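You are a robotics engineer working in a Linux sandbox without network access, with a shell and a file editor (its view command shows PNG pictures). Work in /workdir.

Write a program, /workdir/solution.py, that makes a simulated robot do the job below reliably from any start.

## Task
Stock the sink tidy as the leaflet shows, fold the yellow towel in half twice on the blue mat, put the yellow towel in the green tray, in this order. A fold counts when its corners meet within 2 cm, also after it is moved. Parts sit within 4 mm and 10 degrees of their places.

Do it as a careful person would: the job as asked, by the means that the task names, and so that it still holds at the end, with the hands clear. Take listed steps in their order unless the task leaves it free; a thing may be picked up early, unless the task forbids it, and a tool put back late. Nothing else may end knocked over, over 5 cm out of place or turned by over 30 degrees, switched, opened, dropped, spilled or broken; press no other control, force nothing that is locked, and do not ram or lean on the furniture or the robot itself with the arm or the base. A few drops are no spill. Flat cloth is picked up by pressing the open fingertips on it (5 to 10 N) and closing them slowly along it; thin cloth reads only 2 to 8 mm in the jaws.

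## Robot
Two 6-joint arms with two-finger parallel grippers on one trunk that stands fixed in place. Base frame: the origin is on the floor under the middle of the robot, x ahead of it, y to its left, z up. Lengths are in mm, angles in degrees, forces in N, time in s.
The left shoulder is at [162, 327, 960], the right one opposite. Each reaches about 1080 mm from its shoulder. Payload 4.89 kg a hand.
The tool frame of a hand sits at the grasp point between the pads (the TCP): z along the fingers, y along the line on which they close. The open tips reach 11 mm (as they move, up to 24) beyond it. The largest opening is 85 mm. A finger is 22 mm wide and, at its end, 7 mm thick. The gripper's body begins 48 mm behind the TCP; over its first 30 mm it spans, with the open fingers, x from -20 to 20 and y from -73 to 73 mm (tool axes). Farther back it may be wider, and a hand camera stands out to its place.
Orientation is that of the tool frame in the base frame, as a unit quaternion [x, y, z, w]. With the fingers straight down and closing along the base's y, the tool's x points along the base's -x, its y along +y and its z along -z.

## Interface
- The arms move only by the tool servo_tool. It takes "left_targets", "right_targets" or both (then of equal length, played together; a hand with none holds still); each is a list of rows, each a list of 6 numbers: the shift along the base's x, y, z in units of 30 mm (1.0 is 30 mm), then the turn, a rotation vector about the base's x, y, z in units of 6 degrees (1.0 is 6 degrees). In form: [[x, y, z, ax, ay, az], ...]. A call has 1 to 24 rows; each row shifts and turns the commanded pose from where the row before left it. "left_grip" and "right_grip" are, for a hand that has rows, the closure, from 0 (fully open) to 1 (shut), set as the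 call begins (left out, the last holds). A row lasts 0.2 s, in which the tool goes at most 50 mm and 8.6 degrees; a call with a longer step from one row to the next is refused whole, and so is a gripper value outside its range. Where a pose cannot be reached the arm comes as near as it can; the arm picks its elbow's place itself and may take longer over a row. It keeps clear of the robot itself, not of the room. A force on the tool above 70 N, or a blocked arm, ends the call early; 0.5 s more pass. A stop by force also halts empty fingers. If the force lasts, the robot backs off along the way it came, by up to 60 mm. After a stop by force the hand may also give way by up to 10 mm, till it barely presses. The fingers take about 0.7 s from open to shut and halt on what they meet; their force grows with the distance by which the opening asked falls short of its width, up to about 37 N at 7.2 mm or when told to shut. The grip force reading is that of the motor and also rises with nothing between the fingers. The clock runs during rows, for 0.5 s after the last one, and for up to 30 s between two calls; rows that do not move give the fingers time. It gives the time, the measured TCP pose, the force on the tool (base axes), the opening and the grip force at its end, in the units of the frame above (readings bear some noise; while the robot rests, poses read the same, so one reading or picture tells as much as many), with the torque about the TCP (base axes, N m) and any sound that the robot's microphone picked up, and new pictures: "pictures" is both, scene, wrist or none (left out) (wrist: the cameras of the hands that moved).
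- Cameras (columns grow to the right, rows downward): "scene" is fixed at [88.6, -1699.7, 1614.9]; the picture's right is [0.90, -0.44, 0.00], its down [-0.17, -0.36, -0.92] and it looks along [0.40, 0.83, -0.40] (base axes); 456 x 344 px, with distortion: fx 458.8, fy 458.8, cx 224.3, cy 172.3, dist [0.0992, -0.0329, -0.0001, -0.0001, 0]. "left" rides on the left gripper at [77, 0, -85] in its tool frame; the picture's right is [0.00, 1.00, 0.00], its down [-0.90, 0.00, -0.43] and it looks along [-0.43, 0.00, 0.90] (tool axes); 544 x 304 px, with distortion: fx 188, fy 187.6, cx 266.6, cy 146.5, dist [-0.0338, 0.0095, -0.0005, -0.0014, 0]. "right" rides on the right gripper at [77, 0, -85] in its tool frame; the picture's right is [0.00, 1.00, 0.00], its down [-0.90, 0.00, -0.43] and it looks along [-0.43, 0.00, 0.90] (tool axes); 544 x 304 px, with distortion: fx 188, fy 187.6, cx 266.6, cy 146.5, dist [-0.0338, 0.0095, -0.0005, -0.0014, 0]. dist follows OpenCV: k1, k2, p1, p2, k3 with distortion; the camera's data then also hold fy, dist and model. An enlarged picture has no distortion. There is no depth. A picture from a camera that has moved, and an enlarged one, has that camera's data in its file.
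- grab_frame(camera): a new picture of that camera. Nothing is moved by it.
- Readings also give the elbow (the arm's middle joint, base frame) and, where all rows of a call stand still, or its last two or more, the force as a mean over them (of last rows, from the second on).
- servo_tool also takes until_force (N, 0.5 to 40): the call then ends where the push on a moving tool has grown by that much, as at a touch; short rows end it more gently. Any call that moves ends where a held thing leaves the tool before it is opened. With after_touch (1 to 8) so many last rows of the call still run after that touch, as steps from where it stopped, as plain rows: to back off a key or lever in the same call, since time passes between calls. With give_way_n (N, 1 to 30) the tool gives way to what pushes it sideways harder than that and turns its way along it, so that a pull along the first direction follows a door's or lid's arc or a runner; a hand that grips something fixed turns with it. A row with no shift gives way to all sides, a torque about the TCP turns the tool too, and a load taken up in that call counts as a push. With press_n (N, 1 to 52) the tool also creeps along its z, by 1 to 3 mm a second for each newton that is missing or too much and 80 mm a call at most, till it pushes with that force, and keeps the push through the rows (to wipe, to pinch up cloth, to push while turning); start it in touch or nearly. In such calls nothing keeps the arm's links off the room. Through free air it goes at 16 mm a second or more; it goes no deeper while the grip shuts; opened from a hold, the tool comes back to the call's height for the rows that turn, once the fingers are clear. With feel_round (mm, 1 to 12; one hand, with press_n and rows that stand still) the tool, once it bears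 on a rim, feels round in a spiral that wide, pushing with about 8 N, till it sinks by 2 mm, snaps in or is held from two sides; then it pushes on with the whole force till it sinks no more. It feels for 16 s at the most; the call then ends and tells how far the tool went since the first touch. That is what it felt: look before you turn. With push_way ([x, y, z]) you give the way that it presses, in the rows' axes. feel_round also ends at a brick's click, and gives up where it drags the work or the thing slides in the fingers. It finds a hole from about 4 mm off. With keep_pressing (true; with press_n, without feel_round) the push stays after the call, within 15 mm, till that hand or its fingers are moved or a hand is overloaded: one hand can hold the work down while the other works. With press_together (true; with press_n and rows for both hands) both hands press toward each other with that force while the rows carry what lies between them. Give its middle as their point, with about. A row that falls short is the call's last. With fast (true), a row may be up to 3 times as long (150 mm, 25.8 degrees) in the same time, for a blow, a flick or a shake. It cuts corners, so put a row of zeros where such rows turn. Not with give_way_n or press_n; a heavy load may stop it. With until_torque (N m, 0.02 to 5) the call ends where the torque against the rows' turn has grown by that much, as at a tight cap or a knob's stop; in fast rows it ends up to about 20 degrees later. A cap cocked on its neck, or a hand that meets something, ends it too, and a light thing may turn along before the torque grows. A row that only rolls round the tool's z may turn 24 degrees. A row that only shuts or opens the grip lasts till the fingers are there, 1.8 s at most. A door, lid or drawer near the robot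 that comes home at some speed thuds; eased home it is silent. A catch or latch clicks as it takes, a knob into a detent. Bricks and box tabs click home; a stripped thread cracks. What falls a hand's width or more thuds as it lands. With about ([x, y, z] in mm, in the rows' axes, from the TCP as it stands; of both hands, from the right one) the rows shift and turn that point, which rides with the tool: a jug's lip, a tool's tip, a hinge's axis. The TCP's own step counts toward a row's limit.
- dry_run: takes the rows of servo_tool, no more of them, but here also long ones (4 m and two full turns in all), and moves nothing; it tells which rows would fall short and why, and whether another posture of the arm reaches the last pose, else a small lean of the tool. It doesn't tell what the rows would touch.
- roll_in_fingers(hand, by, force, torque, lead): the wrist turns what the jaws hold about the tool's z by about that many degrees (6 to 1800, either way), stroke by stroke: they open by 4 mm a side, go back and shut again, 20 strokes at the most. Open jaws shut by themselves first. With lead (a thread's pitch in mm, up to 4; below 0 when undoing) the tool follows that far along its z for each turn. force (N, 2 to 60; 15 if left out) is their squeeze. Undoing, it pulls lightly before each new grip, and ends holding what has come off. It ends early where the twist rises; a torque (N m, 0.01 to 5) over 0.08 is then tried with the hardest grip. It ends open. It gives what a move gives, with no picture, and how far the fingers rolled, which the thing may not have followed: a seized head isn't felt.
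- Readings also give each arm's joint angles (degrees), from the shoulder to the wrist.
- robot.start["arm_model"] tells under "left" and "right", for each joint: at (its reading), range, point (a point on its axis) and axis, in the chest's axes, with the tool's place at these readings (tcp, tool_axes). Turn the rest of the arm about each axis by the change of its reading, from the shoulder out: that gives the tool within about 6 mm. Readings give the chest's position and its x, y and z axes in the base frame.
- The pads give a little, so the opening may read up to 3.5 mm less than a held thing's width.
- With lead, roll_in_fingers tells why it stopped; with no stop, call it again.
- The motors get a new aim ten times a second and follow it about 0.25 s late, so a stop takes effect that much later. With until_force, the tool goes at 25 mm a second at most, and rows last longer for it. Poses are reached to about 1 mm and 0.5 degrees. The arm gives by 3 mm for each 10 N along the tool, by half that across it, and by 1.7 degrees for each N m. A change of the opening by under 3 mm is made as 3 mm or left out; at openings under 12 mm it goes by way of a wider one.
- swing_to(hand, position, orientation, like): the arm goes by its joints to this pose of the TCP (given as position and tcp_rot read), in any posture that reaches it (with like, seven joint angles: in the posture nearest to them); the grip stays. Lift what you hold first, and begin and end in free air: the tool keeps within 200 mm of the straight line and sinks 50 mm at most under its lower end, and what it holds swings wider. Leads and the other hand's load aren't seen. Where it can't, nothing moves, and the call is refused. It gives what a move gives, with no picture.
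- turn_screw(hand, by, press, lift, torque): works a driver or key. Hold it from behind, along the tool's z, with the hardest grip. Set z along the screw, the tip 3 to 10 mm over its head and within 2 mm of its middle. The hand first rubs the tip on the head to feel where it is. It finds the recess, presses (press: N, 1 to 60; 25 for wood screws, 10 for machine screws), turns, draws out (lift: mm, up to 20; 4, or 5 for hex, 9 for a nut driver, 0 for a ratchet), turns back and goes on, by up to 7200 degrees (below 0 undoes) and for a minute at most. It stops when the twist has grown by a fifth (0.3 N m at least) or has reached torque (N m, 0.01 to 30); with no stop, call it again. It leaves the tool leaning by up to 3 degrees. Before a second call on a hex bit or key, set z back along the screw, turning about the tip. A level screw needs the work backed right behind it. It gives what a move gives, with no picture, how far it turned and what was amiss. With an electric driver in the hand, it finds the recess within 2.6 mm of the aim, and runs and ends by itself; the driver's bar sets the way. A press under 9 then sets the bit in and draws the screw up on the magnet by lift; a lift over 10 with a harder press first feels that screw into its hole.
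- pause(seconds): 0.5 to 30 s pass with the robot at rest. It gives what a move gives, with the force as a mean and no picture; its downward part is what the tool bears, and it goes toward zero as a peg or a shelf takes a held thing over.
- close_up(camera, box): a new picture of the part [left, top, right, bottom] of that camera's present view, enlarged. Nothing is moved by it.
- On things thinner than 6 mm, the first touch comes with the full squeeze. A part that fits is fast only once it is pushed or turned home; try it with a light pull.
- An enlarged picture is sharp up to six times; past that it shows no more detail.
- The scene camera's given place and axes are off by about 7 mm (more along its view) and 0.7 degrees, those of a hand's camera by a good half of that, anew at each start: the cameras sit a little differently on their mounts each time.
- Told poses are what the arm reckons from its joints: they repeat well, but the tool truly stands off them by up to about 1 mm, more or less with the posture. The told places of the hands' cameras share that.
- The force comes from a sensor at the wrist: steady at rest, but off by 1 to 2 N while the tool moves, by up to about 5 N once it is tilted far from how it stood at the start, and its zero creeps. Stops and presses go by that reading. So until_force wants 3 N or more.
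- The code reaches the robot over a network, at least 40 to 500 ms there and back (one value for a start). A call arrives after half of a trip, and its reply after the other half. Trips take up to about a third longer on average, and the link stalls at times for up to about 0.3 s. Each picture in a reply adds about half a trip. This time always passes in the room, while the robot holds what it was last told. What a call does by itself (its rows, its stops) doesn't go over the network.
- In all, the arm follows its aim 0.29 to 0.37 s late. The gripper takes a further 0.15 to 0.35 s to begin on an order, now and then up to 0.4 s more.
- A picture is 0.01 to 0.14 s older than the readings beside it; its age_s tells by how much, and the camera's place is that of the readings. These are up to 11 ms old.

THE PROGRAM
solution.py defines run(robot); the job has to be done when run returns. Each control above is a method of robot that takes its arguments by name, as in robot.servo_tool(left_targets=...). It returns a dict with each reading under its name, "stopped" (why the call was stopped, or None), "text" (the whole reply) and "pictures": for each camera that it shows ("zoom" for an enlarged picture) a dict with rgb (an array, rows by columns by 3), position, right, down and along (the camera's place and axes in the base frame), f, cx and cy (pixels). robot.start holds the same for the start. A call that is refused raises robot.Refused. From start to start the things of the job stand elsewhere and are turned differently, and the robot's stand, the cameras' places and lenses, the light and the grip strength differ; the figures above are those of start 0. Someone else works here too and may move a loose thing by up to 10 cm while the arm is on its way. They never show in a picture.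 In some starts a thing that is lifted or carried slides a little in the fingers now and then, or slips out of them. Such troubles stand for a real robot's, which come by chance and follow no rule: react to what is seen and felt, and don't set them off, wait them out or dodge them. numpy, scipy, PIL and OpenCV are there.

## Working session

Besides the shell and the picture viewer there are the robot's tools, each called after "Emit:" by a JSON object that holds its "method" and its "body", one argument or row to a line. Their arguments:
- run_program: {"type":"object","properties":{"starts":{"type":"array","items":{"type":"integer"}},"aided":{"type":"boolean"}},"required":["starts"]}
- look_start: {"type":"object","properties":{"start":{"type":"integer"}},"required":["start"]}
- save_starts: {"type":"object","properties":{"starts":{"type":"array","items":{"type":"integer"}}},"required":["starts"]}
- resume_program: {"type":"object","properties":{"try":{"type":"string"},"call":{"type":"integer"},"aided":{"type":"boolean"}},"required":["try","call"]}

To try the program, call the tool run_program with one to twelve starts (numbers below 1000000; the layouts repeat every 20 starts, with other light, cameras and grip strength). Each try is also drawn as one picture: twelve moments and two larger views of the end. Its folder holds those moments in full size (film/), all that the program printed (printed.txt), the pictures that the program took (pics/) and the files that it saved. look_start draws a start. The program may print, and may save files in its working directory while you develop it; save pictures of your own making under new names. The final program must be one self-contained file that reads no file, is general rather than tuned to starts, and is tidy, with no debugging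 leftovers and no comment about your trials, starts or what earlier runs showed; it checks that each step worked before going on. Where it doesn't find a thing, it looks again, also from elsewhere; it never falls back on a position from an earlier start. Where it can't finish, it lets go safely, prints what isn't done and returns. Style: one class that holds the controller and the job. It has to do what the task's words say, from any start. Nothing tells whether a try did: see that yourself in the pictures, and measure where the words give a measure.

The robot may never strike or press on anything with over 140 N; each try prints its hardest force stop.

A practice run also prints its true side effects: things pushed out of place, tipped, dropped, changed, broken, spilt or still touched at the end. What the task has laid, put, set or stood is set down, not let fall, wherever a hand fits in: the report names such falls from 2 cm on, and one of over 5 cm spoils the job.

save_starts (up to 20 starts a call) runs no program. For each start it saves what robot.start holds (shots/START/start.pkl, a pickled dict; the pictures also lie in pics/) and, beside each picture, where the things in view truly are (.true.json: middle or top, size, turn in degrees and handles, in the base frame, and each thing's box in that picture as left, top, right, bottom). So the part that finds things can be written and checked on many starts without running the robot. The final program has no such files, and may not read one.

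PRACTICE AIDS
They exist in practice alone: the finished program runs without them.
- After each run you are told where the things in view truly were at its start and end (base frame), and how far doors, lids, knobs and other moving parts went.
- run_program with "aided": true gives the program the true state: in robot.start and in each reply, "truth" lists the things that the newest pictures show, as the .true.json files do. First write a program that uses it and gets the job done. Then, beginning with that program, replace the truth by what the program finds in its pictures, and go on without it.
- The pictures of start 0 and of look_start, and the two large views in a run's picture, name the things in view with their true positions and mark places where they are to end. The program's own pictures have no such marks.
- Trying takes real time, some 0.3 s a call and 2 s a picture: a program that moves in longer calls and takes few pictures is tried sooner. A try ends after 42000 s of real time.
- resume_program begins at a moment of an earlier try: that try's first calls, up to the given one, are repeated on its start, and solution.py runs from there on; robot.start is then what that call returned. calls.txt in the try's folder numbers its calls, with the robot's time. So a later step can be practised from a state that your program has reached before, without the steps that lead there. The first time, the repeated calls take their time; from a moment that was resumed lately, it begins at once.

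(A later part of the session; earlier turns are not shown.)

```bash
cd /workdir; cat src/cloth.py
```

```text
import itertools
from sight import *

# The towel: its size, its length when doubled, how far its white lines run from the hem, and its thickness.
WIDTH, LENGTH, HALF, MARGIN, LAYER = 290.0, 392.0, 202.0, 30.0, 1.06
# Depths count from the mat's front edge: that of the table's edge, and that at which the towel is hung up.
BRINK, DEPTH = -18.5, 275.0
# How far the towel's corner is laid over the table's edge, and at which slant; how far it is slid over it for
# each attempt at a scoop; and the lean of the fingers in a scoop.
JUT, SLANT, JUTS, SCOOP = 22.0, 10.0, (19, 24, 29), 52.0
# The opening from which shut jaws hold a buckled layer.
BUCKLED = 7.5
# The angle between the folded towel's diagonal and its long side.
DIAGONAL = 36.5
# The kinds of pinch: the layers that they take, and the opening at which they begin.
HEM, CREASE = (1, 42), (2, 50)
# How far the hands draw the towel to lay its lower end flat, and its length from them to that end.
DRAW, FREE = 372.0, 375.0


class Cloth:
    @staticmethod
    def grid(middle, half, z):
        """Level points about a spot, a millimetre apart."""
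        x, y = np.meshgrid(*(np.arange(-half, half + 1.0) + value for value in middle))
        return np.dstack([x, y, 0 * x + z])

    def top_view(self, picture, middle, half, z=TABLE + 2):
        """The mat about a spot as seen from above, a pixel a millimetre: how surely each point shows the towel,
        shows the bare table, and shows one of the towel's white lines."""
        grid = self.grid(middle, half, z)
        pixels = self.project(picture, grid)
        rgb = self.sample(picture["rgb"].astype(np.float32), pixels)
        red, green, blue = cv2.split(rgb * self.gains[picture["hand"]] + 6)
        clear = self.sample(picture["clear"], pixels) > 0.99
        warmth, depth = (red - blue) / (red + blue), (grid[..., :2] - self.origin) @ self.back
        redness, on_mat = (red - green) / np.maximum(green - blue, 8), depth > 3
        yellow = (red > 0.9 * green) & np.where(on_mat, (green > 1.42 * blue) & (redness < 0.72),
                                                (green > 1.8 * blue) & (redness < 0.55))
        glare = (rgb[..., :2].min(-1) > 205) & (rgb[..., 2] < rgb[..., 0] + 4)
        glare &= (depth < 415) & (on_mat | (redness < 0.3))
        behind = grid[..., :2] - grid[0, 0, :2] + (7 - depth[..., None]) * self.back
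        glare &= on_mat | (depth < BRINK - 3) | (self.sample((yellow | glare).astype(np.float32), behind) > 0.5)
        smooth = cv2.morphologyEx((yellow | glare).astype(np.uint8), cv2.MORPH_OPEN, np.ones((3, 3)))
        labels = cv2.connectedComponents(smooth)[1]
        solid = (labels > 0) & (np.bincount(labels.ravel(), yellow.ravel()) > 30)[labels]
        near = cv2.morphologyEx(solid.astype(np.uint8), cv2.MORPH_CLOSE,
                                cv2.getStructuringElement(cv2.MORPH_ELLIPSE, (21, 21))) > 0
        towel = clear & (solid | near & ((warmth > 0.02) | (rgb.min(-1) > 235)))
        full = cv2.dilate(warmth * solid, np.ones((13, 13)))
        stripe = np.clip(2.5 * (1 - warmth / np.maximum(full, 0.1)) - 0.5, 0, 1) * towel
        return np.dstack([towel, clear & ~towel, stripe]).astype(np.float32)

    def find_corners(self, picture, middle, half):
        """The towel's corners that lie flat and free on the table, best first, as (score, [x, y, first, second]):
        the towel lies anticlockwise from the first edge's bearing to the second's. A true corner is sharp and
        shows a plain square within two white lines."""
        layers = self.top_view(picture, middle, half)
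        towel, bare, stripe = cv2.split(cv2.GaussianBlur(layers, (0, 0), 1.0))
        share = cv2.filter2D(layers[..., 0], -1, cv2.getStructuringElement(cv2.MORPH_ELLIPSE, (37, 37)) / 1030)
        run = np.arange(3.0, 32, 2)
        square = np.stack(np.meshgrid(run[1:9], run[1:9]), -1).reshape(-1, 2)

        def mean(layer, points, places):
            places = np.atleast_2d(places)
            edges = self.heading(places[:, 2:]).transpose(1, 2, 0)
            return self.sample(layer, places[:, None, :2] + np.asarray(points) @ edges).mean(1)

        def beside(off):
            return np.c_[run, off + 0 * run], np.c_[off + 0 * run, run]

        found = []
        grid = np.stack(np.meshgrid(*[np.linspace(-1, 1, 5)] * 4), -1).reshape(-1, 4) * [1, 1, 2.5, 2.5]
        for contour in cv2.findContours(layers[..., 0].astype(np.uint8), cv2.RETR_EXTERNAL, cv2.CHAIN_APPROX_NONE)[0]:
            rim = contour[:, 0]
            shares = share[rim[:, 1], rim[:, 0]]
            lowest = np.min([np.roll(shares, k) for k in range(-8, 9)], 0)
            for k in np.flatnonzero((shares == lowest) & (shares < 0.4) & (len(rim) > 150)):
                inward = self.bearing(rim[(k + 20) % len(rim)] + rim[k - 20] - 2.0 * rim[k])
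                place = np.r_[rim[k], inward - 43, inward + 43]
                for span in (5, 2.5, 1.2, 0.6):
                    tries = place + span * grid
                    fits = mean(towel, np.vstack(beside(1.5)), tries) + mean(bare, np.vstack(beside(-1.5)), tries) - 1
                    fits -= np.maximum(np.abs(tries[:, 3] - tries[:, 2] - 86) - 6, 0) / 80
                    place = tries[np.argmax(fits)]
                lines = np.max([[mean(stripe, line, place)[0] for line in beside(off)] for off in range(24, 37)], 0)
                faults = 3 * mean(stripe, square, place) + 1.5 - mean(bare, np.vstack(beside(-8)), place)
                faults -= mean(towel, [(2, 2), (1.5, 4), (4, 1.5)], place) / 2
                found.append((fits.max() + lines.mean() / 2 + lines.min() / 2 - faults[0],
                              place + [*(middle - half), 0, 0]))
        found.sort(key=lambda corner: -corner[0])
        return [(score, place) for k, (score, place) in enumerate(found)
                if all(np.linalg.norm((place - better)[:2]) > 10 for _, better in found[:k])]

    def look_down(self, hand, middle, reach):
        return self.look(hand, self.ring(TABLE, reach) + [*middle, 0])

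    def find_outlines(self, hand, middle, reach, whole=False, in_tray=False):
        """The outlines of the towel's pieces about a spot, as a hand's camera shows them, the largest first. A whole
        outline also runs along what hides the towel."""
        towel, bare, stripe = cv2.split(self.top_view(self.look_down(hand, middle, reach), middle, reach))
        if in_tray:
            towel *= self.distance(self.grid(middle, reach, 0)) < -4
        self.stripes = stripe, middle - reach
        contours = cv2.findContours(towel.astype(np.uint8), cv2.RETR_EXTERNAL, cv2.CHAIN_APPROX_NONE)[0]
        contours = sorted(contours, key=cv2.contourArea, reverse=True)
        rims = [contour[:, 0] for contour in contours] or [np.zeros((0, 2), int)]
        bare = cv2.dilate(bare, np.ones((3, 3))) > 0
        return [rim[whole | bare[rim[:, 1], rim[:, 0]]] + middle - reach for rim in rims]

    def margin(self, start, end, inward):
        """By how much the nearest white line of the newest view lies farther inside an edge than it does inside a
        hem."""
        (stripe, corner), offsets = self.stripes, np.arange(-27.0, 28)
        points = np.linspace(start, end, 30) + (MARGIN + offsets[:, None, None]) * inward - corner
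        scores = self.sample(stripe, points).mean(1) - np.abs(offsets) / 300
        return offsets[np.argmax(np.convolve(scores, np.ones(7), "same"))]

    def tips_of(self, rim, chord):
        """The tips of an outline, sharpest first, as (point, bearing into the cloth, angle)."""
        first, second = (np.degrees(np.arctan2(*(np.roll(rim, step, 0) - rim).T[::-1])) for step in (chord, -chord))
        angle = (second - first) % 360
        sharp = (angle > 24) & (angle < 122) & (angle == np.min([np.roll(angle, k) for k in range(-10, 11)], 0))
        tips = []
        for k in np.flatnonzero(sharp & (len(rim) > 4 * chord)):
            close, inward = np.roll(rim, 8 - k, 0)[:17], first[k] + angle[k] / 2
            tips.append((close[np.argmin(close @ self.heading(inward))], inward, angle[k]))
        return sorted(tips, key=lambda tip: tip[2])

    def find_tip(self, hand, near, way, reach=40, chord=22):
        """The tip of the towel, within reach of a spot, that points along `way` and sticks out farthest, or None."""
        rims = self.find_outlines(hand, near, reach + 35, True)
        tips = [tip for rim in rims if len(rim) for tip in self.tips_of(rim, chord)
                if np.linalg.norm(tip[0] - near) < reach and self.unit(way) @ self.heading(tip[1]) < -0.5]
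        return max(tips, key=lambda tip: tip[0] @ way, default=None)

    def look_over(self, hand, middle, height):
        """Brings a hand's camera over a spot, with the other hand out of the way."""
        self.park(OTHER[hand])
        self.view(hand, middle, height, self.near_turn(self.bearing(self.aside), 0, 180))
        if self.mounts[hand][1] < 0.52:
            self.calibrate(hand)

    def find_brink(self, hand):
        """Sights the front edges of the mat and the table from close by."""
        def put(points, tries):
            return self.placed(points, np.c_[self.spot(0) + tries[:, :1] * self.back,
                                             self.bearing(self.back) + tries[:, 1]])

        outline = self.lines(*[[(depth, -170, TABLE), (depth, 170, TABLE)] for depth in (0, BRINK)], pitch=4)
        self.park(OTHER[hand])
        self.view(hand, self.spot(65), 90, self.near_turn(self.bearing(self.back), 10, 180))
        self.calibrate(hand)
        (shift, turn), _ = self.snap(self.look(hand), outline, put, np.zeros(2), (18, 2))
        front, self.back = self.spot(shift), self.heading(self.bearing(self.back) + turn)
        self.aside = self.left_of(self.back)
        self.origin = front - self.lane * self.aside

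    def depth(self, point):
        """How far a point lies behind the mat's front edge."""
        return (point[..., :2] - self.origin) @ self.back

    def find_tray(self, hand):
        """Sights the green tray from above."""
        middle = self.blocks["green tray"][0]
        for shift, height in ((0, 280), (-60, 360)):
            self.look_over(hand, middle + shift * self.back, height)
            picture = self.look(hand)
            filled = self.tint(picture, ["green", "moss"])
            green = [self.sample(filled, self.project(picture, self.grid(middle, 300, TABLE + z))) for z in (10, 28)]
            box = self.patch(np.min(green, 0) > 0.5, self.grid(middle, 300, 0), 20000)
            if box:
                self.blocks["green tray"] = (*box, TABLE + 28)
                return
        raise Trouble("the green tray was not found")

    def spot(self, depth, across=0.0):
        """A point of the mat: so far behind its front edge, and so far to the left of the free lane's middle."""
        return self.origin + depth * self.back + (self.lane + across) * self.aside

    def find_lane(self, corners, depth=0.0, slant=0.0):
        """Chooses the strip of the mat to work on: near both arms, and so that an outline with these corners (back,
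        left, up), turned and set so far back, is clear of the trays and what stands on them."""
        self.lane, lanes = 0.0, np.arange(-330, 331, 3.0)
        rim = self.lines([*corners, corners[0]], pitch=15)[0]
        rim = self.placed(np.vstack([rim, rim * [1, 0.4, 1]]), [*self.spot(depth), self.bearing(self.back) + slant])
        rim[..., 2] = np.where(rim[..., 2] > 0, TABLE + rim[..., 2], 0)
        rims = rim + lanes[:, None, None] * np.r_[self.aside, 0]
        away = np.linalg.norm(rims.mean(1)[:, :2] - (600, -80), axis=1)
        self.lane = lanes[np.argmin(away / 5 - np.minimum(self.distance(rims).min(1), 30))]

    def over(self, depth, across, height, yaw):
        """The wish, as fit takes it, for a pose over a spot of the mat."""
        return self.pose(self.spot(depth, across), TABLE + height, yaw), None

    @staticmethod
    def tilt(layers, gap):
        """The roll at which one finger stands on so many layers of cloth, and the other on the mat."""
        return np.degrees(np.arcsin(layers * LAYER / (gap + 7)))

    def pinch_poses(self, grips, kind, flip):
        """The poses at which pinches begin, pitched as far as it takes to keep all their stages in reach."""
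        (layers, opening), wishes, rolls = kind, {}, {}
        first = self.tilt(layers, opening)
        for hand, (point, inward, yaw) in grips.items():
            rolls[hand] = first if inward @ (point - [60, 420 * SIDE[hand]]) > 0 else self.tilt(layers, 16) + 2
            middle = point + inward * opening / 2
            wishes[hand] = self.pose(middle, TABLE + 1, yaw, inward * rolls[hand]), self.heading(yaw)
        poses = self.fit(wishes, opening, flip)
        for hand, q in poses.items():
            pitch = q[4:] @ wishes[hand][1]
            q += np.r_[wishes[hand][1] * np.clip(pitch / 1.5, -8, 8), 11 * abs(np.sin(np.radians(pitch))), 0,
                       (first - rolls[hand]) * grips[hand][1]]
        return poses

    def load(self, hand):
        return np.r_[self.state[hand + "_ft_force"], self.state[hand + "_wrist_torque"]]

    def pinch(self, grips, kind):
        """Pinches up cloth for {hand: (where the outer finger sets down, the way to the inner one, yaw)}. The inner
        finger pins the layers while the outer one slides on the mat and arches them; the torque tells whether
        both bear. Returns whether each hand holds cloth."""
        def imbalance(hand):
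            (x, y), load = grips[hand][1], self.load(hand) - free[hand]
            lever = (1000 * load[3:5] @ [y, -x] - TIP * load[:2] @ [x, y]) / max(load[2], 3)
            return np.clip(lever / (self.state[hand + "_finger_gap"] / 2 + 3.5), -1, 1) - 0.2

        def stroke(gap, shift, rolls):
            count, order = max(1, int(shift / 2.5)), {}
            for hand, (_, (x, y), _) in grips.items():
                row = np.r_[np.array([x, y, 0]) * (shift - TIP * np.radians(rolls(hand))) / 30,
                            np.array([y, -x, 0]) * rolls(hand) / 6]
                order.update({hand + "_targets": [(row / count).tolist()] * count + STILL * 2,
                              hand + "_grip": 1 - gap / 85})
            self.must(self.servo(press_n=10, **order)["stopped"])

        (layers, opening), poses = kind, self.pinch_poses(grips, kind, False)
        gaps = np.linspace(opening, 16, round((opening - 4) / 12))
        for hand in sorted(poses, key=lambda hand: np.linalg.norm((self.where(hand) - poses[hand])[:2])):
            self.travel(hand, poses[hand] + [0, 0, 50, 0, 0, 0], gaps[0], TABLE + 80)
        self.must(self.move({hand: [q + [0, 0, 18, 0, 0, 0]] for hand, q in poses.items()}, step=18, rest=2))
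        free = {hand: self.load(hand) for hand in grips}
        self.must(self.move({hand: [q + [0, 0, 6, 0, 0, 0], q] for hand, q in poses.items()}, step=18))
        stroke(gaps[0], 0, lambda hand: self.tilt(layers, gaps[0]) - self.where(hand)[4:] @ grips[hand][1])
< truncated lines 246-546 >
...ttempt > 0)
            self.shove(hand, start, start + way * max(self.depth(start) - goal, 20))
            middle -= lack / 2 * self.back
        raise Trouble("the towel could not be slid to the table's edge")

    def scoop_poses(self, spot, bearing, yaw, opening):
        """The way of the open fingers, pointing along a bearing, under a corner that juts out over the table's edge:
        the lower one rises close by that edge, and stops where the jaws would shut on `spot`."""
        (cos, sin), inward = self.heading(SCOOP), self.heading(bearing)
        half, short = opening / 2, 13 * (opening / 85) ** 2
        lead = self.depth(spot - inward * (half * cos + short * sin)) - BRINK + 4.5 + 11 * abs(inward @ self.aside)
        catch, swept = spot - lead * self.back, spot - max(lead, 0) * self.back
        away, low = catch - 36 * inward - 8 * self.back, 15 - 0.79 * opening
        return np.array([self.pose(point, TABLE + up + half * sin - short * cos, yaw, SCOOP * inward)
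                         for point, up in ((away, 50), (away, low), (catch, low), (swept, 7), (spot, 7))])

    def scoop_cost(self, hand, poses, opening):
        """Like strain, for poses that lie partly below the table's top, in front of it."""
        balls, radii, slack = self.arm(hand, poses, opening)
        return 4 * max(0, 6 - (self.distance(balls) - radii).min()) + 4 * max(0, 12 - slack.min())

    def scoop(self, hand, poses, opening, least):
        """Takes all layers of a jutting corner by their faces. The hand eases back as the jaws shut, lest the lower
        finger push the corner over; a layer that buckles in them is let go and drawn straight. Backs out, and returns
        False, where the jaws do not hold the layers flat."""
        self.travel(hand, poses[0], opening, TABLE + 70)
        self.must(self.move({hand: poses[1:3]}, step=15))
        self.must(self.move({hand: poses[3:]}, step=9, rest=1))
        ease = np.r_[self.unit(poses[-1, 4:]) * opening / 8, 0, 0, 0, 0]
        for steps, gap in ((1, 2 * opening / 3), (2, opening / 3), (2, 0)):
            self.must(self.move({hand: [poses[-1] - steps * ease]}, step=5, gap=gap, rest=2))
        if self.holds([hand], BUCKLED):
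            for gap in (19, 0):
                self.must(self.move({hand: [poses[-1] - 2 * ease + [0, 0, 14, 0, 0, 0]]}, step=5, gap=gap, rest=2))
        held = self.holds([hand], least) and not self.holds([hand], BUCKLED)
        if not held:
            self.back_out(hand, poses, opening)
        return held

    def back_out(self, hand, poses, opening):
        """Opens the jaws and leaves by the way of the scoop."""
        self.jaws([hand], opening)
        self.must(self.move({hand: poses[-2::-1] + self.where(hand) - poses[-1]}, step=15))

    def flatten(self, anew):
        """Lays the towel out again, from one end and then from the other, till its back edge lies flat and free; with
        `anew` it does so at least once. Returns that edge's ends."""
        for attempt in range(4):
            rim, corners, flaws = self.find_quad("right", self.spot(170))
            ends = self.by_hand(corners[1, 1], corners[1, -1])
            _, width, out = self.facing(ends, self.back)
            if cv2.contourArea(rim.astype(np.float32)) < 0.36 * WIDTH * LENGTH:
                self.spread_out()
                continue
            rolled = max(abs(self.margin(end, (3 * end + other) / 4, -out))
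                         for end, other in itertools.permutations(ends.values()))
            if attempt >= anew and max(abs(width - WIDTH), flaws[1, 1], flaws[1, -1]) < 14 and rolled < 10:
                return ends
            self.find_lane([(depth, across, 0) for depth, across in ((0, -150), (0, 162), (240, 162), (240, -150))])
            poses, way = self.take_edge(ends, self.back)(self.edge(28))
            self.draw_up(poses, way, DRAW - 25)
            self.glide(poses, way, [(-270, 70), (-190, 24)], step=36)
            self.let_go(HANDS, way=-way)
            corners = self.find_quad("right", self.spot(170))[1]
            place = self.take_edge(self.by_hand(corners[-1, 1], corners[-1, -1]), way, WIDTH)
            self.lay_forward(place(self.edge(DEPTH))[0])
        raise Trouble("the towel does not lie flat")

    def sight_tail(self, tail, way):
        """The ends of the towel's lower edge that is to lie at `tail`, from what of it is not over the brink, and
        the flaw of its inner corner."""
        outer, inner = sorted(HANDS, key=lambda hand: self.depth(tail[hand]))
        along = self.unit(tail[outer] - tail[inner])
        rim = self.find_outlines(inner, tail[inner] + 45 * along, 115)[0]
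        corner, flaw = self.square_corner(rim, way, -along)
        rim = np.vstack([rim, self.find_outlines(outer, tail[outer] - 80 * along, 105)[0]])
        ahead, run = np.array([way, along]) @ (rim[self.depth(rim) > BRINK - 18] - corner).T
        hem = (run > 100) & (run < WIDTH - 30) & (np.abs(ahead) < 5 + run / 8)
        slope = np.median(ahead[hem] / run[hem]) if hem.sum() > 20 else 0
        return {inner: corner, outer: corner + WIDTH * (along + slope * way) + 4 * way}, flaw

    def fold_once(self, ends):
        """Hangs the towel from the ends of its back edge, draws it up till its lower end lies at the front, aslant
        and with the left corner jutting out, and turns the held edge over onto that."""
        place = self.take_edge(ends, self.back, WIDTH)
        depth, half = BRINK - JUT + WIDTH / 2 * self.heading(SLANT)[1], WIDTH / 2
        self.find_lane([(0, 3 - half, 0), (0, half + 20, 0), (200, half + 20, 0), (DRAW, half - 20, 45),
                        (DRAW, -half, 45), (200, 3 - half, 0)], depth, SLANT)
        tail, more = self.edge(depth, SLANT), -np.inf
        outer, inner = sorted(HANDS, key=lambda hand: self.depth(tail[hand]))
        poses, way = place(tail)
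        arch, extra = [(-305, 115), (-232, 165), (-150, 105), (-108, 77)], 0
        for attempt in range(6):
            if more <= 0:
                self.draw_up(poses, way, DRAW + extra)
            else:
                self.glide(poses, way, [*arch[-2::-1], (-DRAW - extra, 45)], step=26)
            self.glide(poses, way, arch, step=26, rest=1)
            seen, flaw = self.sight_tail(tail, way)
            ahead = {hand: (seen[hand] - tail[hand]) @ way for hand in HANDS}
            more = 0.6 * ahead[outer] + 0.4 * ahead[inner] if flaw < 16 or attempt > 2 else 0
            if 0 < abs(more) < 7:
                poses, way = place(seen)
                for hand, q in poses.items():
                    q[:2] -= way * np.clip(FREE - DRAW - extra - ahead[hand], -6, 35)
                self.glide(poses, way, [(-75, 55)], step=20)
                return self.land(poses, way, HEM[1] - 8)
            extra = np.clip(extra + more, -60, 25)
        raise Trouble("the towel's lower half did not lie flat")

    def fold_twice(self):
        """Turns one half of the doubled towel over onto the other: one hand scoops up the open corner, and the
        other pinches the closed one. A close look at the latter first corrects the corners seen from above."""
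        def closed_grip(yaw):
            return {rear: (held[rear] + inside * way - 20 * along, way, yaw)}

        def sight():
            """The closed corner as seen from close by, and the yaw at which the hand has come over it."""
            yaw = self.hover(closed_grip(yaws[rear]), CREASE, flip=True)[rear]
            return (self.find_end(rear, held[rear], -way, along, 30) or [held[rear]])[0], yaw

        front, rear = self.near, OTHER[self.near]
        for jut in JUTS:
            corners = self.jut_out(rear, self.spot(60, 20), 1, WIDTH + 8, jut)
            held, far = ({front: corners[-1, j], rear: corners[1, j]} for j in (1, -1))
            way = self.facing(held, -self.aside)[2]
            along = self.unit(held[rear] - held[front])
            yaws = {hand: self.near_turn(self.bearing(way) + 90, self.azimuth(hand, held[hand]), 180) for hand in HANDS}
            inside = np.clip(15 - self.distance(np.r_[held[rear] - 20 * along, TABLE]), -4, 4)
            shift = way * np.clip((sight()[0] - held[rear]) @ way, -5, 5)
            held, far = ({hand: point + shift for hand, point in ends.items()} for ends in (held, far))
            self.park(rear)
            spot = held[front] + 45 * way + 14 * along
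            plans = {skew: self.scoop_poses(spot, self.bearing(way) + skew, yaws[front] + skew, 56)
                     for skew in (0, 10, 20, 30)}
            skew = min(plans, key=lambda skew: skew / 2 + self.scoop_cost(front, plans[skew], 56))
            if self.scoop(front, plans[skew], 56, 2.0):
                break
        else:
            raise Trouble("the towel's open corner was not gripped")
        for _ in range(3):
            held[rear], yaw = sight()
            if self.pinch(closed_grip(yaw), CREASE):
                break
            self.let_go([rear], way=-way)
        else:
            self.back_out(front, plans[skew], 56)
            raise Trouble("the towel's closed corner was not gripped")
        inset, yaws = CREASE[1] - 8, {front: yaws[front] + skew, rear: yaw}
        spots = {front: spot, rear: held[rear] + (inset + 4 + inside) * way - 20 * along}
        offsets = {front: np.array([24.5, 8]), rear: np.array([inset + inside, -20])}

        def over(share, height):
            """The hands' poses at a share of their way to the mirror images of their spots at the far edge."""
            edge, out = self.unit(far[rear] - far[front]), self.facing(far, way)[2]
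            turn = self.near_turn(self.bearing(out) - self.bearing(way), 0)
            return {hand: self.pose(spots[hand] + share * (far[hand] + offsets[hand] @ [-out, edge] - spots[hand]),
                                    TABLE + height, yaws[hand] + share * (turn - 2 * skew * (hand == front)))
                    for hand in HANDS}

        self.must(self.follow([{hand: (q, None) for hand, q in over(share, height).items()}
                               for share, height in ((0.06, 40), (0.27, 74), (0.57, 83), (0.8, 57))], step=22, rest=1))
        self.land({hand: q + [*way * inset, 0, 0, 0, 0] for hand, q in over(1, 0).items()}, way, inset, front)

    def plan_carry(self, hand, corner, diagonal):
        """The best scoop for the folded towel's open corner, the hand's pose as the towel hangs, its last pose in the
        tray and the way it goes there. Where the fingers come in askew to the diagonal, the hand is then pitched so
        that this hangs plumb. It stays tipped as in the scoop, for setting it upright would shift the layers."""
        middle, angle = self.blocks["green tray"][:2]
        plans = []
        for skew, off, lean in itertools.product((0, 10, 20, 30), (0, -8, 8), np.arange(SCOOP, 10, -8)):
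            inward, final = diagonal - skew, self.near_turn(angle, self.bearing(self.back), 180) + DIAGONAL + off
            turn, way = self.near_turn(final - inward, 0), -self.heading(final)
            yaw = self.near_turn(inward - 90, self.azimuth(hand, corner) - turn / 2, 180)
            poses = self.scoop_poses(corner + 54 * self.heading(diagonal), inward, yaw, 72)
            hang, last = (self.tipped(self.pose(point, FOOT, yaw + by, skew * self.heading(inward + by - 90)),
                                      lean * self.heading(inward + by))
                          for point, by in ((poses[-1], 0), (middle + 84 * way, turn)))
            free, slack = self.room(hand, [last + [*(ahead * way), up, 0, 0, 0]
                                           for ahead, up in ((-228, 245), (0, 70), (45, 70))], 22)
            cost = 2 * max(0, 12 - slack.min()) + 2 * max(0, 12 - free.min()) + self.scoop_cost(hand, poses, 72)
            plans.append((cost - skew / 2 + abs(off) - lean, poses, hang, last, way))
        return min(plans, key=lambda plan: plan[0])[1:]

    def put_in_tray(self):
        """Scoops up the four corners together and trails the hanging towel into the green tray."""
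        hand = "right"
        for jut in JUTS:
            corners = self.jut_out(hand, self.spot(90, -50), -1, WIDTH / 2 + 6, jut)
            self.find_tray(hand)
            diagonal = self.bearing(corners[1, 1] - corners[-1, -1])
            poses, hang, last, way = self.plan_carry(hand, corners[-1, -1], diagonal)
            if self.scoop(hand, poses, 72, 3.4):
                break
        else:
            raise Trouble("the towel's four corners were not gripped")
        self.glide({hand: hang}, self.unit(poses[-1, 4:]), [(14, 75), (45, 150), (90, 240)], step=26)
        self.blocks["green tray"] = (*self.blocks["green tray"][:3], FOOT)
        self.glide({hand: last}, way, [(-228, 250)], step=30, rest=1)
        self.glide({hand: last}, way,
                   [(-228, 230), (-225, 214), (-188, 194), (-104, 125), (-37, 48), (-12, 38), (0, 37)], step=24)
        self.jaws([hand], 22)
        self.must(self.follow([{hand: (last + [*way * ahead, up, 0, 0, 0], None)}
                               for ahead, up in ((42, 52), (48, 95))], step=12, gap=22))
        slant = self.bearing(-way) - DIAGONAL - self.bearing(self.back)
        corners = self.find_quad(hand, self.blocks["green tray"][0], slant, in_tray=True)[1]
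        self.check_fold(corners, WIDTH / 2 + 6)

    def lay_off(self):
        """Lays the towel back on the mat, if a hand holds it. Returns whether one did."""
        now = {hand: self.where(hand) for hand in HANDS if self.laden(hand)}
        for hand in HANDS:
            if hand not in now and self.state[hand + "_finger_gap"] < 20:
                self.let_go([hand])
        if now:
            shift = self.back * (DEPTH - np.mean([self.depth(q) for q in now.values()]))
            try:
                self.lay_forward({hand: self.pose(q[:2] + shift, TABLE, q[3]) for hand, q in now.items()})
            except (Trouble, self.robot.Refused):
                self.follow([{hand: self.over(120, (self.where(hand)[:2] - self.spot(0)) @ self.aside, 30, q[3])
                              for hand, q in now.items()}])
                self.let_go(now)
        return bool(now)

    def fold_towel(self):
        """Spreads the towel out and folds it twice; up to the first fold, it begins anew after a mishap."""
        half = WIDTH / 2
        self.find_lane([(0, -half, 0), (0, half + 12, 0), (DEPTH, half - 12, 0), (DEPTH, -half - 22, 0)])
        self.find_brink(self.near)
        anew = False
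        for attempt in range(4):
            try:
                if not attempt:
                    self.spread_out()
                self.fold_once(self.flatten(anew))
                break
            except (Trouble, self.robot.Refused) as trouble:
                print(f"Trying again: {trouble}.")
                anew = not self.lay_off()
        else:
            raise Trouble("the towel is not folded")
        self.fold_twice()
```

```bash
cd /workdir; ls runs | tail -15; grep -n -v "^PEEK\|^SHEET" runs/084_start540/log.txt | tail -60 | cut -c1-330
```

```text
083_start523
083_start527
083_start529
084_start532
084_start533
084_start535
084_start536
084_start538
084_start540
084_start541
084_start542
084_start545
084_start546
084_start549
084_start551
316:  mv scoop 477.6 {'r': [608, -270, 770, -86, 52, 4]} [('r', [33, 267])] ap 452 err [0.3] gap [28.1, 3.2] 
317:SHOT miss [[-22, -118, 39], [-26, -110, 40], [-27, -109, 42], [42, -67, 2]] [('r', 0, [-19, 1, -16]), ('r', 1, [-11, -1, -19]), ('r', 2, [-10, 0, -21])] 3.2 [-11, -98, 29] t 477.6 call 229
318:  jaws 72 [(72.4, 0.0)]
319:  mv back_out 483.8 {'r': [563, -273, 813, -85, 52, 4]} [('r', [-22, 269])] ap 450 err [0.5] gap [28.1, 72.4] 
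320:  mv travel 489.5 {'r': [709, -244, 1000, 90, 0, 0]} [('r', [58, 180])] ap 401 err [1.0] gap [28.1, 85.3] 
321: pic 056_find_quadr call 233
323:QUAD jut_out [[172, 17, 4], [164, -138, 8], [-45, 28, 3], [-46, -122, 7]]
324:  mv travel 492.3 {'r': [834, -486, 1020, 90, 0, 0]} [('r', [232, 76])] ap 422 err [0.6] gap [28.1, 85.3] 
325: pic 057_find_trayr call 235
326:TRAY [([0, -2], -0.3, [272, 208]), ([1, -2], -0.2, [272, 209])]
327:  mv travel 499.1 {'r': [581, -272, 813, -86, 52, 4]} [('r', [61, 77])] ap 445 err [1.1] gap [28.1, 72.4] 
328:  mv scoop 502.2 {'r': [625, -269, 721, -86, 52, 4]} [('r', [-22, 268])] ap 449 err [0.8] gap [28.1, 72.4] 
329:  mv scoop 504.7 {'r': [625, -269, 770, -86, 52, 4]} [('r', [-22, 268])] ap 453 err [0.2] gap [28.1, 72.4] 
330:  mv scoop 506.5 {'r': [617, -270, 770, -86, 52, 4]} [('r', [23, 268])] ap 452 err [0.3] gap [28.1, 48.2] 
331:  mv scoop 508.2 {'r': [608, -270, 770, -86, 52, 4]} [('r', [28, 268])] ap 453 err [0.2] gap [28.1, 24.5] 
332:  mv scoop 509.8 {'r': [608, -270, 770, -86, 52, 4]} [('r', [33, 268])] ap 453 err [0.3] gap [28.1, 3.2] 
333:SHOT miss [[-17, -118, 35], [-22, -111, 37], [-23, -110, 39], [42, -67, 2]] [('r', 0, [-19, 0, -9]), ('r', 1, [-12, -1, -14]), ('r', 2, [-11, 0, -16])] 3.2 [-12, -98, 29] t 509.8 call 242
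334:  jaws 72 [(72.0, 0.1)]
335:  mv back_out 516.1 {'r': [563, -273, 813, -85, 52, 4]} [('r', [-21, 268])] ap 449 err [0.5] gap [28.1, 72.0] 
336:  mv travel 521.8 {'r': [709, -244, 1000, 90, 0, 0]} [('r', [58, 180])] ap 401 err [0.5] gap [28.1, 85.3] 
337: pic 059_find_quadr call 246
339:QUAD jut_out [[172, 17, 2], [164, -138, 8], [-44, 28, 5], [-43, -122, 5]]
340:  mv travel 524.6 {'r': [763, -244, 788, 90, -6, 0]} [('r', [97, 163])] ap 421 err [0.8] gap [28.1, 69.8] 
341:  mv shove 526.4 {'r': [763, -244, 738, 90, -6, 0]} [('r', [49, 168])] ap 445 err [0.9] gap [28.1, 69.8] 
342:   press 528.9 
343:  mv shove 528.9 {'r': [730, -247, 738, 90, -6, 0]} [('r', [49, 173])] ap 445 err [1.9] gap [28.1, 70.9] 
344:  mv shove 530.7 {'r': [734, -247, 808, 90, -6, 0]} [('r', [47, 193])] ap 443 err [1.1] gap [28.1, 69.8] 
345:  mv travel 532.8 {'r': [677, -248, 1000, 90, 0, 0]} [('r', [111, 193])] ap 412 err [0.9] gap [28.1, 85.3] 
346: pic 060_find_quadr call 252
348:QUAD jut_out [[172, 17, 3], [165, -139, 7], [-43, 28, 2], [-44, -123, 5]]
349:  mv travel 535.6 {'r': [764, -242, 788, 90, -6, 0]} [('r', [97, 162])] ap 412 err [0.8] gap [28.1, 69.8] 
350:  mv shove 537.3 {'r': [764, -242, 738, 90, -6, 0]} [('r', [49, 166])] ap 445 err [0.3] gap [28.1, 69.8] 
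351:   press 540.0 
352:  mv shove 540.0 {'r': [719, -247, 738, 90, -6, 0]} [('r', [48, 171])] ap 445 err [1.8] gap [28.1, 70.9] 
353:  mv shove 541.7 {'r': [723, -247, 808, 90, -6, 0]} [('r', [47, 203])] ap 442 err [2.2] gap [28.1, 69.8] 
354:  mv travel 543.9 {'r': [676, -248, 1000, 90, 0, 0]} [('r', [115, 203])] ap 412 err [0.8] gap [28.1, 85.3] 
355: pic 061_find_quadr call 258
357:QUAD jut_out [[172, 16, 3], [163, -140, 7], [-43, 29, 2], [-44, -122, 5]]
358:  mv travel 546.7 {'r': [761, -238, 788, 90, -6, 0]} [('r', [97, 163])] ap 412 err [0.6] gap [28.1, 69.8] 
359:  mv shove 548.4 {'r': [761, -238, 738, 90, -6, 0]} [('r', [49, 168])] ap 444 err [0.7] gap [28.1, 69.8] 
360:   press 551.3 
361:  mv shove 551.3 {'r': [710, -243, 738, 90, -6, 0]} [('r', [49, 173])] ap 444 err [1.9] gap [28.1, 70.9] 
362:  mv shove 553.1 {'r': [714, -243, 808, 90, -6, 0]} [('r', [47, 211])] ap 440 err [1.4] gap [28.1, 69.8] 
363:  mv travel 555.3 {'r': [676, -248, 1000, 90, 0, 0]} [('r', [115, 209])] ap 412 err [0.6] gap [28.1, 85.3] 
364: pic 062_find_quadr call 264
366:QUAD jut_out [[165, 12, 4], [153, -143, 7], [-50, 30, 4], [-48, -120, 7]]
367:  mv travel 558.3 {'r': [835, -486, 1020, 90, 0, 0]} [('r', [232, 76])] ap 412 err [0.8] gap [28.1, 85.3] 
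368: pic 063_find_trayr call 266
369:TRAY [([1, -2], -0.2, [272, 209]), ([1, -2], -0.2, [273, 208])]
370:  mv travel 564.9 {'r': [581, -272, 813, -87, 52, 3]} [('r', [61, 76])] ap 444 err [1.1] gap [28.1, 72.0] 
371:  mv scoop 567.9 {'r': [625, -270, 721, -87, 52, 3]} [('r', [-22, 262])] ap 447 err [1.0] gap [28.1, 72.0] 
372:  mv scoop 570.4 {'r': [615, -270, 770, -87, 52, 3]} [('r', [-23, 261])] ap 451 err [0.7] gap [28.1, 72.0] 
373:  mv scoop 572.1 {'r': [607, -270, 770, -87, 52, 3]} [('r', [23, 262])] ap 451 err [0.8] gap [28.1, 47.9] 
374:  mv scoop 573.9 {'r': [598, -271, 770, -87, 52, 3]} [('r', [28, 262])] ap 451 err [0.5] gap [28.1, 24.1] 
375:  mv scoop 575.4 {'r': [598, -271, 770, -87, 52, 3]} [('r', [33, 261])] ap 452 err [0.5] gap [28.1, 3.2] 
376:SHOT miss [[-37, -110, 42], [-38, -108, 40], [-39, -106, 42], [31, -68, 2]] [('r', 0, [-10, 1, -21]), ('r', 1, [-8, -1, -20]), ('r', 2, [-6, 0, -22])] 3.2 [-22, -99, 29] t 575.4 call 273
377:  jaws 72 [(72.4, 0.1)]
378:  mv back_out 582.0 {'r': [563, -272, 813, -86, 52, 3]} [('r', [-22, 264])] ap 448 err [1.0] gap [28.1, 72.4] 
380:LAYOFF NoneType: None 
381:  mv travel 586.1 {'r': [430, -470, 1090, 0, 0, 0]} [('r', [60, 265])] ap 329 err [0.8] gap [28.1, 72.4] 
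```

```bash
cd /workdir; sed -n 244,400p src/cloth.py
```

```text
        stroke(gaps[0], 0, lambda hand: self.tilt(layers, gaps[0]) - self.where(hand)[4:] @ grips[hand][1])
        for _ in range(5):
            if all(abs(imbalance(hand)) < 0.35 and self.load(hand)[2] - free[hand][2] > 6 for hand in grips):
                break
            stroke(gaps[0], 0, lambda hand: imbalance(hand) * (0.3 + abs(imbalance(hand)) / 2))
        for before, gap in zip(gaps, gaps[1:]):
            stroke(gap, (before - gap) / 2 + 5 * (gap == gaps[-1]),
                   lambda hand: self.tilt(layers, gap) - self.tilt(layers, before) + imbalance(hand) / 2)
        stroke(0, 0, lambda hand: 2)
        self.move({hand: [self.where(hand) + [0, 0, 4, 0, 0, 0]] for hand in grips}, gap=0, rest=2)
        return self.holds(grips, 2.25 * layers - 0.5)

    def holds(self, hands, least=0.5):
        """Whether there is cloth between the shut jaws of all these hands."""
        return all(self.state[hand + "_finger_gap"] > least for hand in hands)

    def let_go(self, hands, opening=32, way=(0, 0)):
        """Lets the cloth go, and lifts the hands, a little along `way`."""
        self.jaws(hands, opening, rows=2)
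        now = {hand: self.where(hand) for hand in hands}
        above = self.fit({hand: (q + [*np.multiply(way, 15), 90, 0, 0, 0], None) for hand, q in now.items()}, opening)
        self.move({hand: [q + [*np.multiply(way, 5), 28, 0, 0, 0], above[hand]] for hand, q in now.items()}, step=22)

    def hover(self, grips, kind, flip=False):
        """Brings the hands above their grips, to look from close by. Returns their yaws."""
        opening = kind[1]
        poses = self.fit({hand: (q + [0, 0, 80, 0, 0, 0], None)
                          for hand, q in self.pinch_poses(grips, kind, flip).items()}, opening)
        for hand in sorted(poses, key=lambda hand: np.linalg.norm((self.where(hand) - poses[hand])[:2])):
            self.travel(hand, poses[hand], opening)
        return {hand: q[3] for hand, q in poses.items()}

    def glide(self, poses, way, path, **options):
        """Moves the hands together through places (ahead along `way`, up) counted from these poses."""
        self.must(self.follow([{hand: (q + [*way * ahead, up, 0, 0, 0], None) for hand, q in poses.items()}
                               for ahead, up in path], **options))
        if not self.holds(poses):
            raise Trouble("the towel slipped out of the fingers")

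    def corner_grip(self, hand, corner, final):
        """The grip on a flat corner after which the edge in the jaws' line points to the mat's front once the
        hand's yaw is `final`."""
        second, arm = (corner[2] + corner[3]) / 2 + 45, corner[:2] - [60, 420 * SIDE[hand]]
        stretched = np.clip(np.linalg.norm(arm) / 50 - 18, 0, 1)
        skew = np.clip(self.near_turn(self.bearing(arm) + 90 - second, 0, 180), -15, 15) * stretched
        inward = self.heading(second + skew)
        yaw = self.near_turn(final + second + skew - self.bearing(-self.back), self.azimuth(hand, corner))
        point = corner[:2] + (14 + skew / 3) * self.heading(corner[2]) - (5 + abs(skew) / 5) * inward
        return {hand: (point, inward, yaw)}

    def take_first(self, hand, corner, final):
        """Pinches a flat corner of the lying towel."""
        def grip(corner):
            return self.corner_grip(hand, corner, final)

        def best(middle, half, picture):
            return next((place for score, place in self.find_corners(picture, middle, half)
                         if score > 0.7 and abs(grip(place)[hand][2] - self.azimuth(hand, place)) < 170), None)

        for _ in range(5):
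            self.hover(grip(corner), HEM)
            seen = best(corner[:2], 70, self.look_down(hand, corner[:2], 75))
            if seen is None:
                self.follow([{hand: (self.where(hand) + [0, 0, 130, 0, 0, 0], None)}], rest=1)
                corner = best(corner[:2], 190, self.look_down(hand, corner[:2], 190))
                if corner is None:
                    break
            elif self.pinch(grip(seen), HEM):
                return
            else:
                self.let_go([hand], 40)
        raise Trouble("no corner of the towel could be taken")

    def straddle(self, hand, tip, other):
        """Sets the open jaws round a narrow tip of the towel, leaning clear of the other hand's pose. Returns the
        yaw that turns the tip's root towards the other hand in the hang, or None."""
        yaw = self.near_turn(tip[1], self.azimuth(hand, tip[0]), 180)
        self.travel(hand, self.options(hand, self.pose(tip[0], TABLE + 80, yaw))[0][0], 38)
        tip = self.find_tip(hand, tip[0], -self.heading(tip[1]), 30, 30)
        if tip is None:
            return None
        yaw, way = self.near_turn(tip[1], yaw, 180), self.heading(tip[1])
        pitches = np.arange(-40, 41, 4.0)
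        point = tip[0] + 8 * way
        poses = np.array([self.pose(point, TABLE + 1.5 + 11 * abs(np.sin(np.radians(pitch))), yaw, pitch * way)
                          for pitch in pitches])
        apart = self.apart(*((poses, other[None]) if hand == "left" else (other[None], poses)), 38)
        lack = np.maximum(0, [[22], [10], [10]] - np.array([apart, *self.room(hand, poses, 38)]))
        goal = poses[np.argmin(np.abs(pitches) + 4 * lack.sum(0))]
        self.must(self.move({hand: [goal + [0, 0, 60, 0, 0, 0]]}, gap=38))
        self.must(self.move({hand: [goal + [0, 0, 15, 0, 0, 0], goal]}, step=16))
        return yaw + self.near_turn(self.bearing(self.back) - tip[1], 0) - 45

    def stretch(self, hand, shift):
        """Parts the hands till the edge between them is taut. Returns how far apart they are."""
        self.move({hand: [self.where(hand) + [*shift, 0, 0, 0, 0]]}, step=4.4, until_force=3.5)
        return np.linalg.norm((self.where("left") - self.where("right"))[:2]) * self.holds(HANDS)

    def lay_forward(self, poses, sag=0):
        """Lowers the hanging towel from these poses and trails it towards the robot, so that its other end lies
        flat. Piles up the rest. The near hand starts lower by `sag`."""
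        sagging = {hand: q - [0, 0, sag * (hand == self.near), 0, 0, 0] for hand, q in poses.items()}
        depth = np.mean([self.depth(q) for q in poses.values()])
        self.glide(sagging, -self.back, [(0, 417)], step=30, rest=1)
        self.glide(sagging, -self.back, [(0, 400), (24, 381), (90, 346), (245, 240)], step=30)
        self.glide(poses, -self.back, [(depth - 55, 150), (depth - 72, 24)], step=36)
        self.let_go(poses, way=-self.back)

    def spread_out(self):
        """Hangs the towel from two corners and lays it down towards the robot."""
        near, far = self.near, OTHER[self.near]
        final = self.near_turn(self.bearing(self.aside), 85 - 20 * SIDE[far], 180)
        for middle, height in ((self.spot(200), 300), (self.spot(140), 380)):
            self.look_over(near, middle, height)
            corners = self.find_corners(self.look_down(near, middle, 280), middle, 290)
            if corners:
                break
        else:
            raise Trouble("no corner of the towel was seen")
        best, sag = corners[0][1], 45
        tips = [tip for tip in self.tips_of(self.find_outlines(near, middle, 280, True)[0], 30)
                if np.linalg.norm(tip[0] - best[:2]) > 100 and tip[2] > 40 and self.distance(np.r_[tip[0], 0]) > 40]
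        other = self.options(far, self.pose(best, TABLE, self.corner_grip(far, best, final)[far][2]))[0][0]
        second = self.straddle(near, tips[0], other) if tips else None
        if second is None:
            raise Trouble("no second tip of the towel was seen")
        self.take_first(far, best, final)
        self.jaws([near], 0)
        if not self.holds(HANDS):
            self.let_go(HANDS)
            raise Trouble("the towel's tip was not gripped")

        def abreast(depth, span, height):
            return {far: self.over(depth, -span / 2, height, final), near: self.over(depth, span / 2, height, second)}

        lifted = {hand: self.where(hand) + [0, 0, 70, 0, 0, 0] for hand in HANDS}
        turning = {hand: (q + abreast(220, 210, 270)[hand][0]) / 2 for hand, q in lifted.items()}
        apart = turning[far][:2] - turning[near][:2]
        for hand, sign in ((far, 1), (near, -1)):
            turning[hand][:2] += sign * (200 * self.unit(apart) - apart) / 2
        self.follow([*({hand: (q, None) for hand, q in poses.items()} for poses in (lifted, turning)),
                     abreast(220, 210, 270), abreast(DEPTH, 225, 420)], step=36, rest=1)
        span = self.stretch(near, 78 * self.aside)
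        if not 246 < span < 300:
            raise Trouble("the hands do not hold a short edge of the towel")
        level = np.sqrt((span - 6) ** 2 - sag ** 2)
        self.lay_forward({hand: q for hand, (q, _) in abreast(DEPTH, level, 0).items()}, sag)

    @staticmethod
    def square_corner(rim, way, side):
        """Where those edges of an outline meet that face `way` and `side`, and how far it strays from a square
        corner there."""
        if not len(rim):
            return np.zeros(2), np.inf
        axes = np.array([way, side])
        rim = rim @ axes.T
        tip = rim[np.argmax(rim.sum(1))]
```

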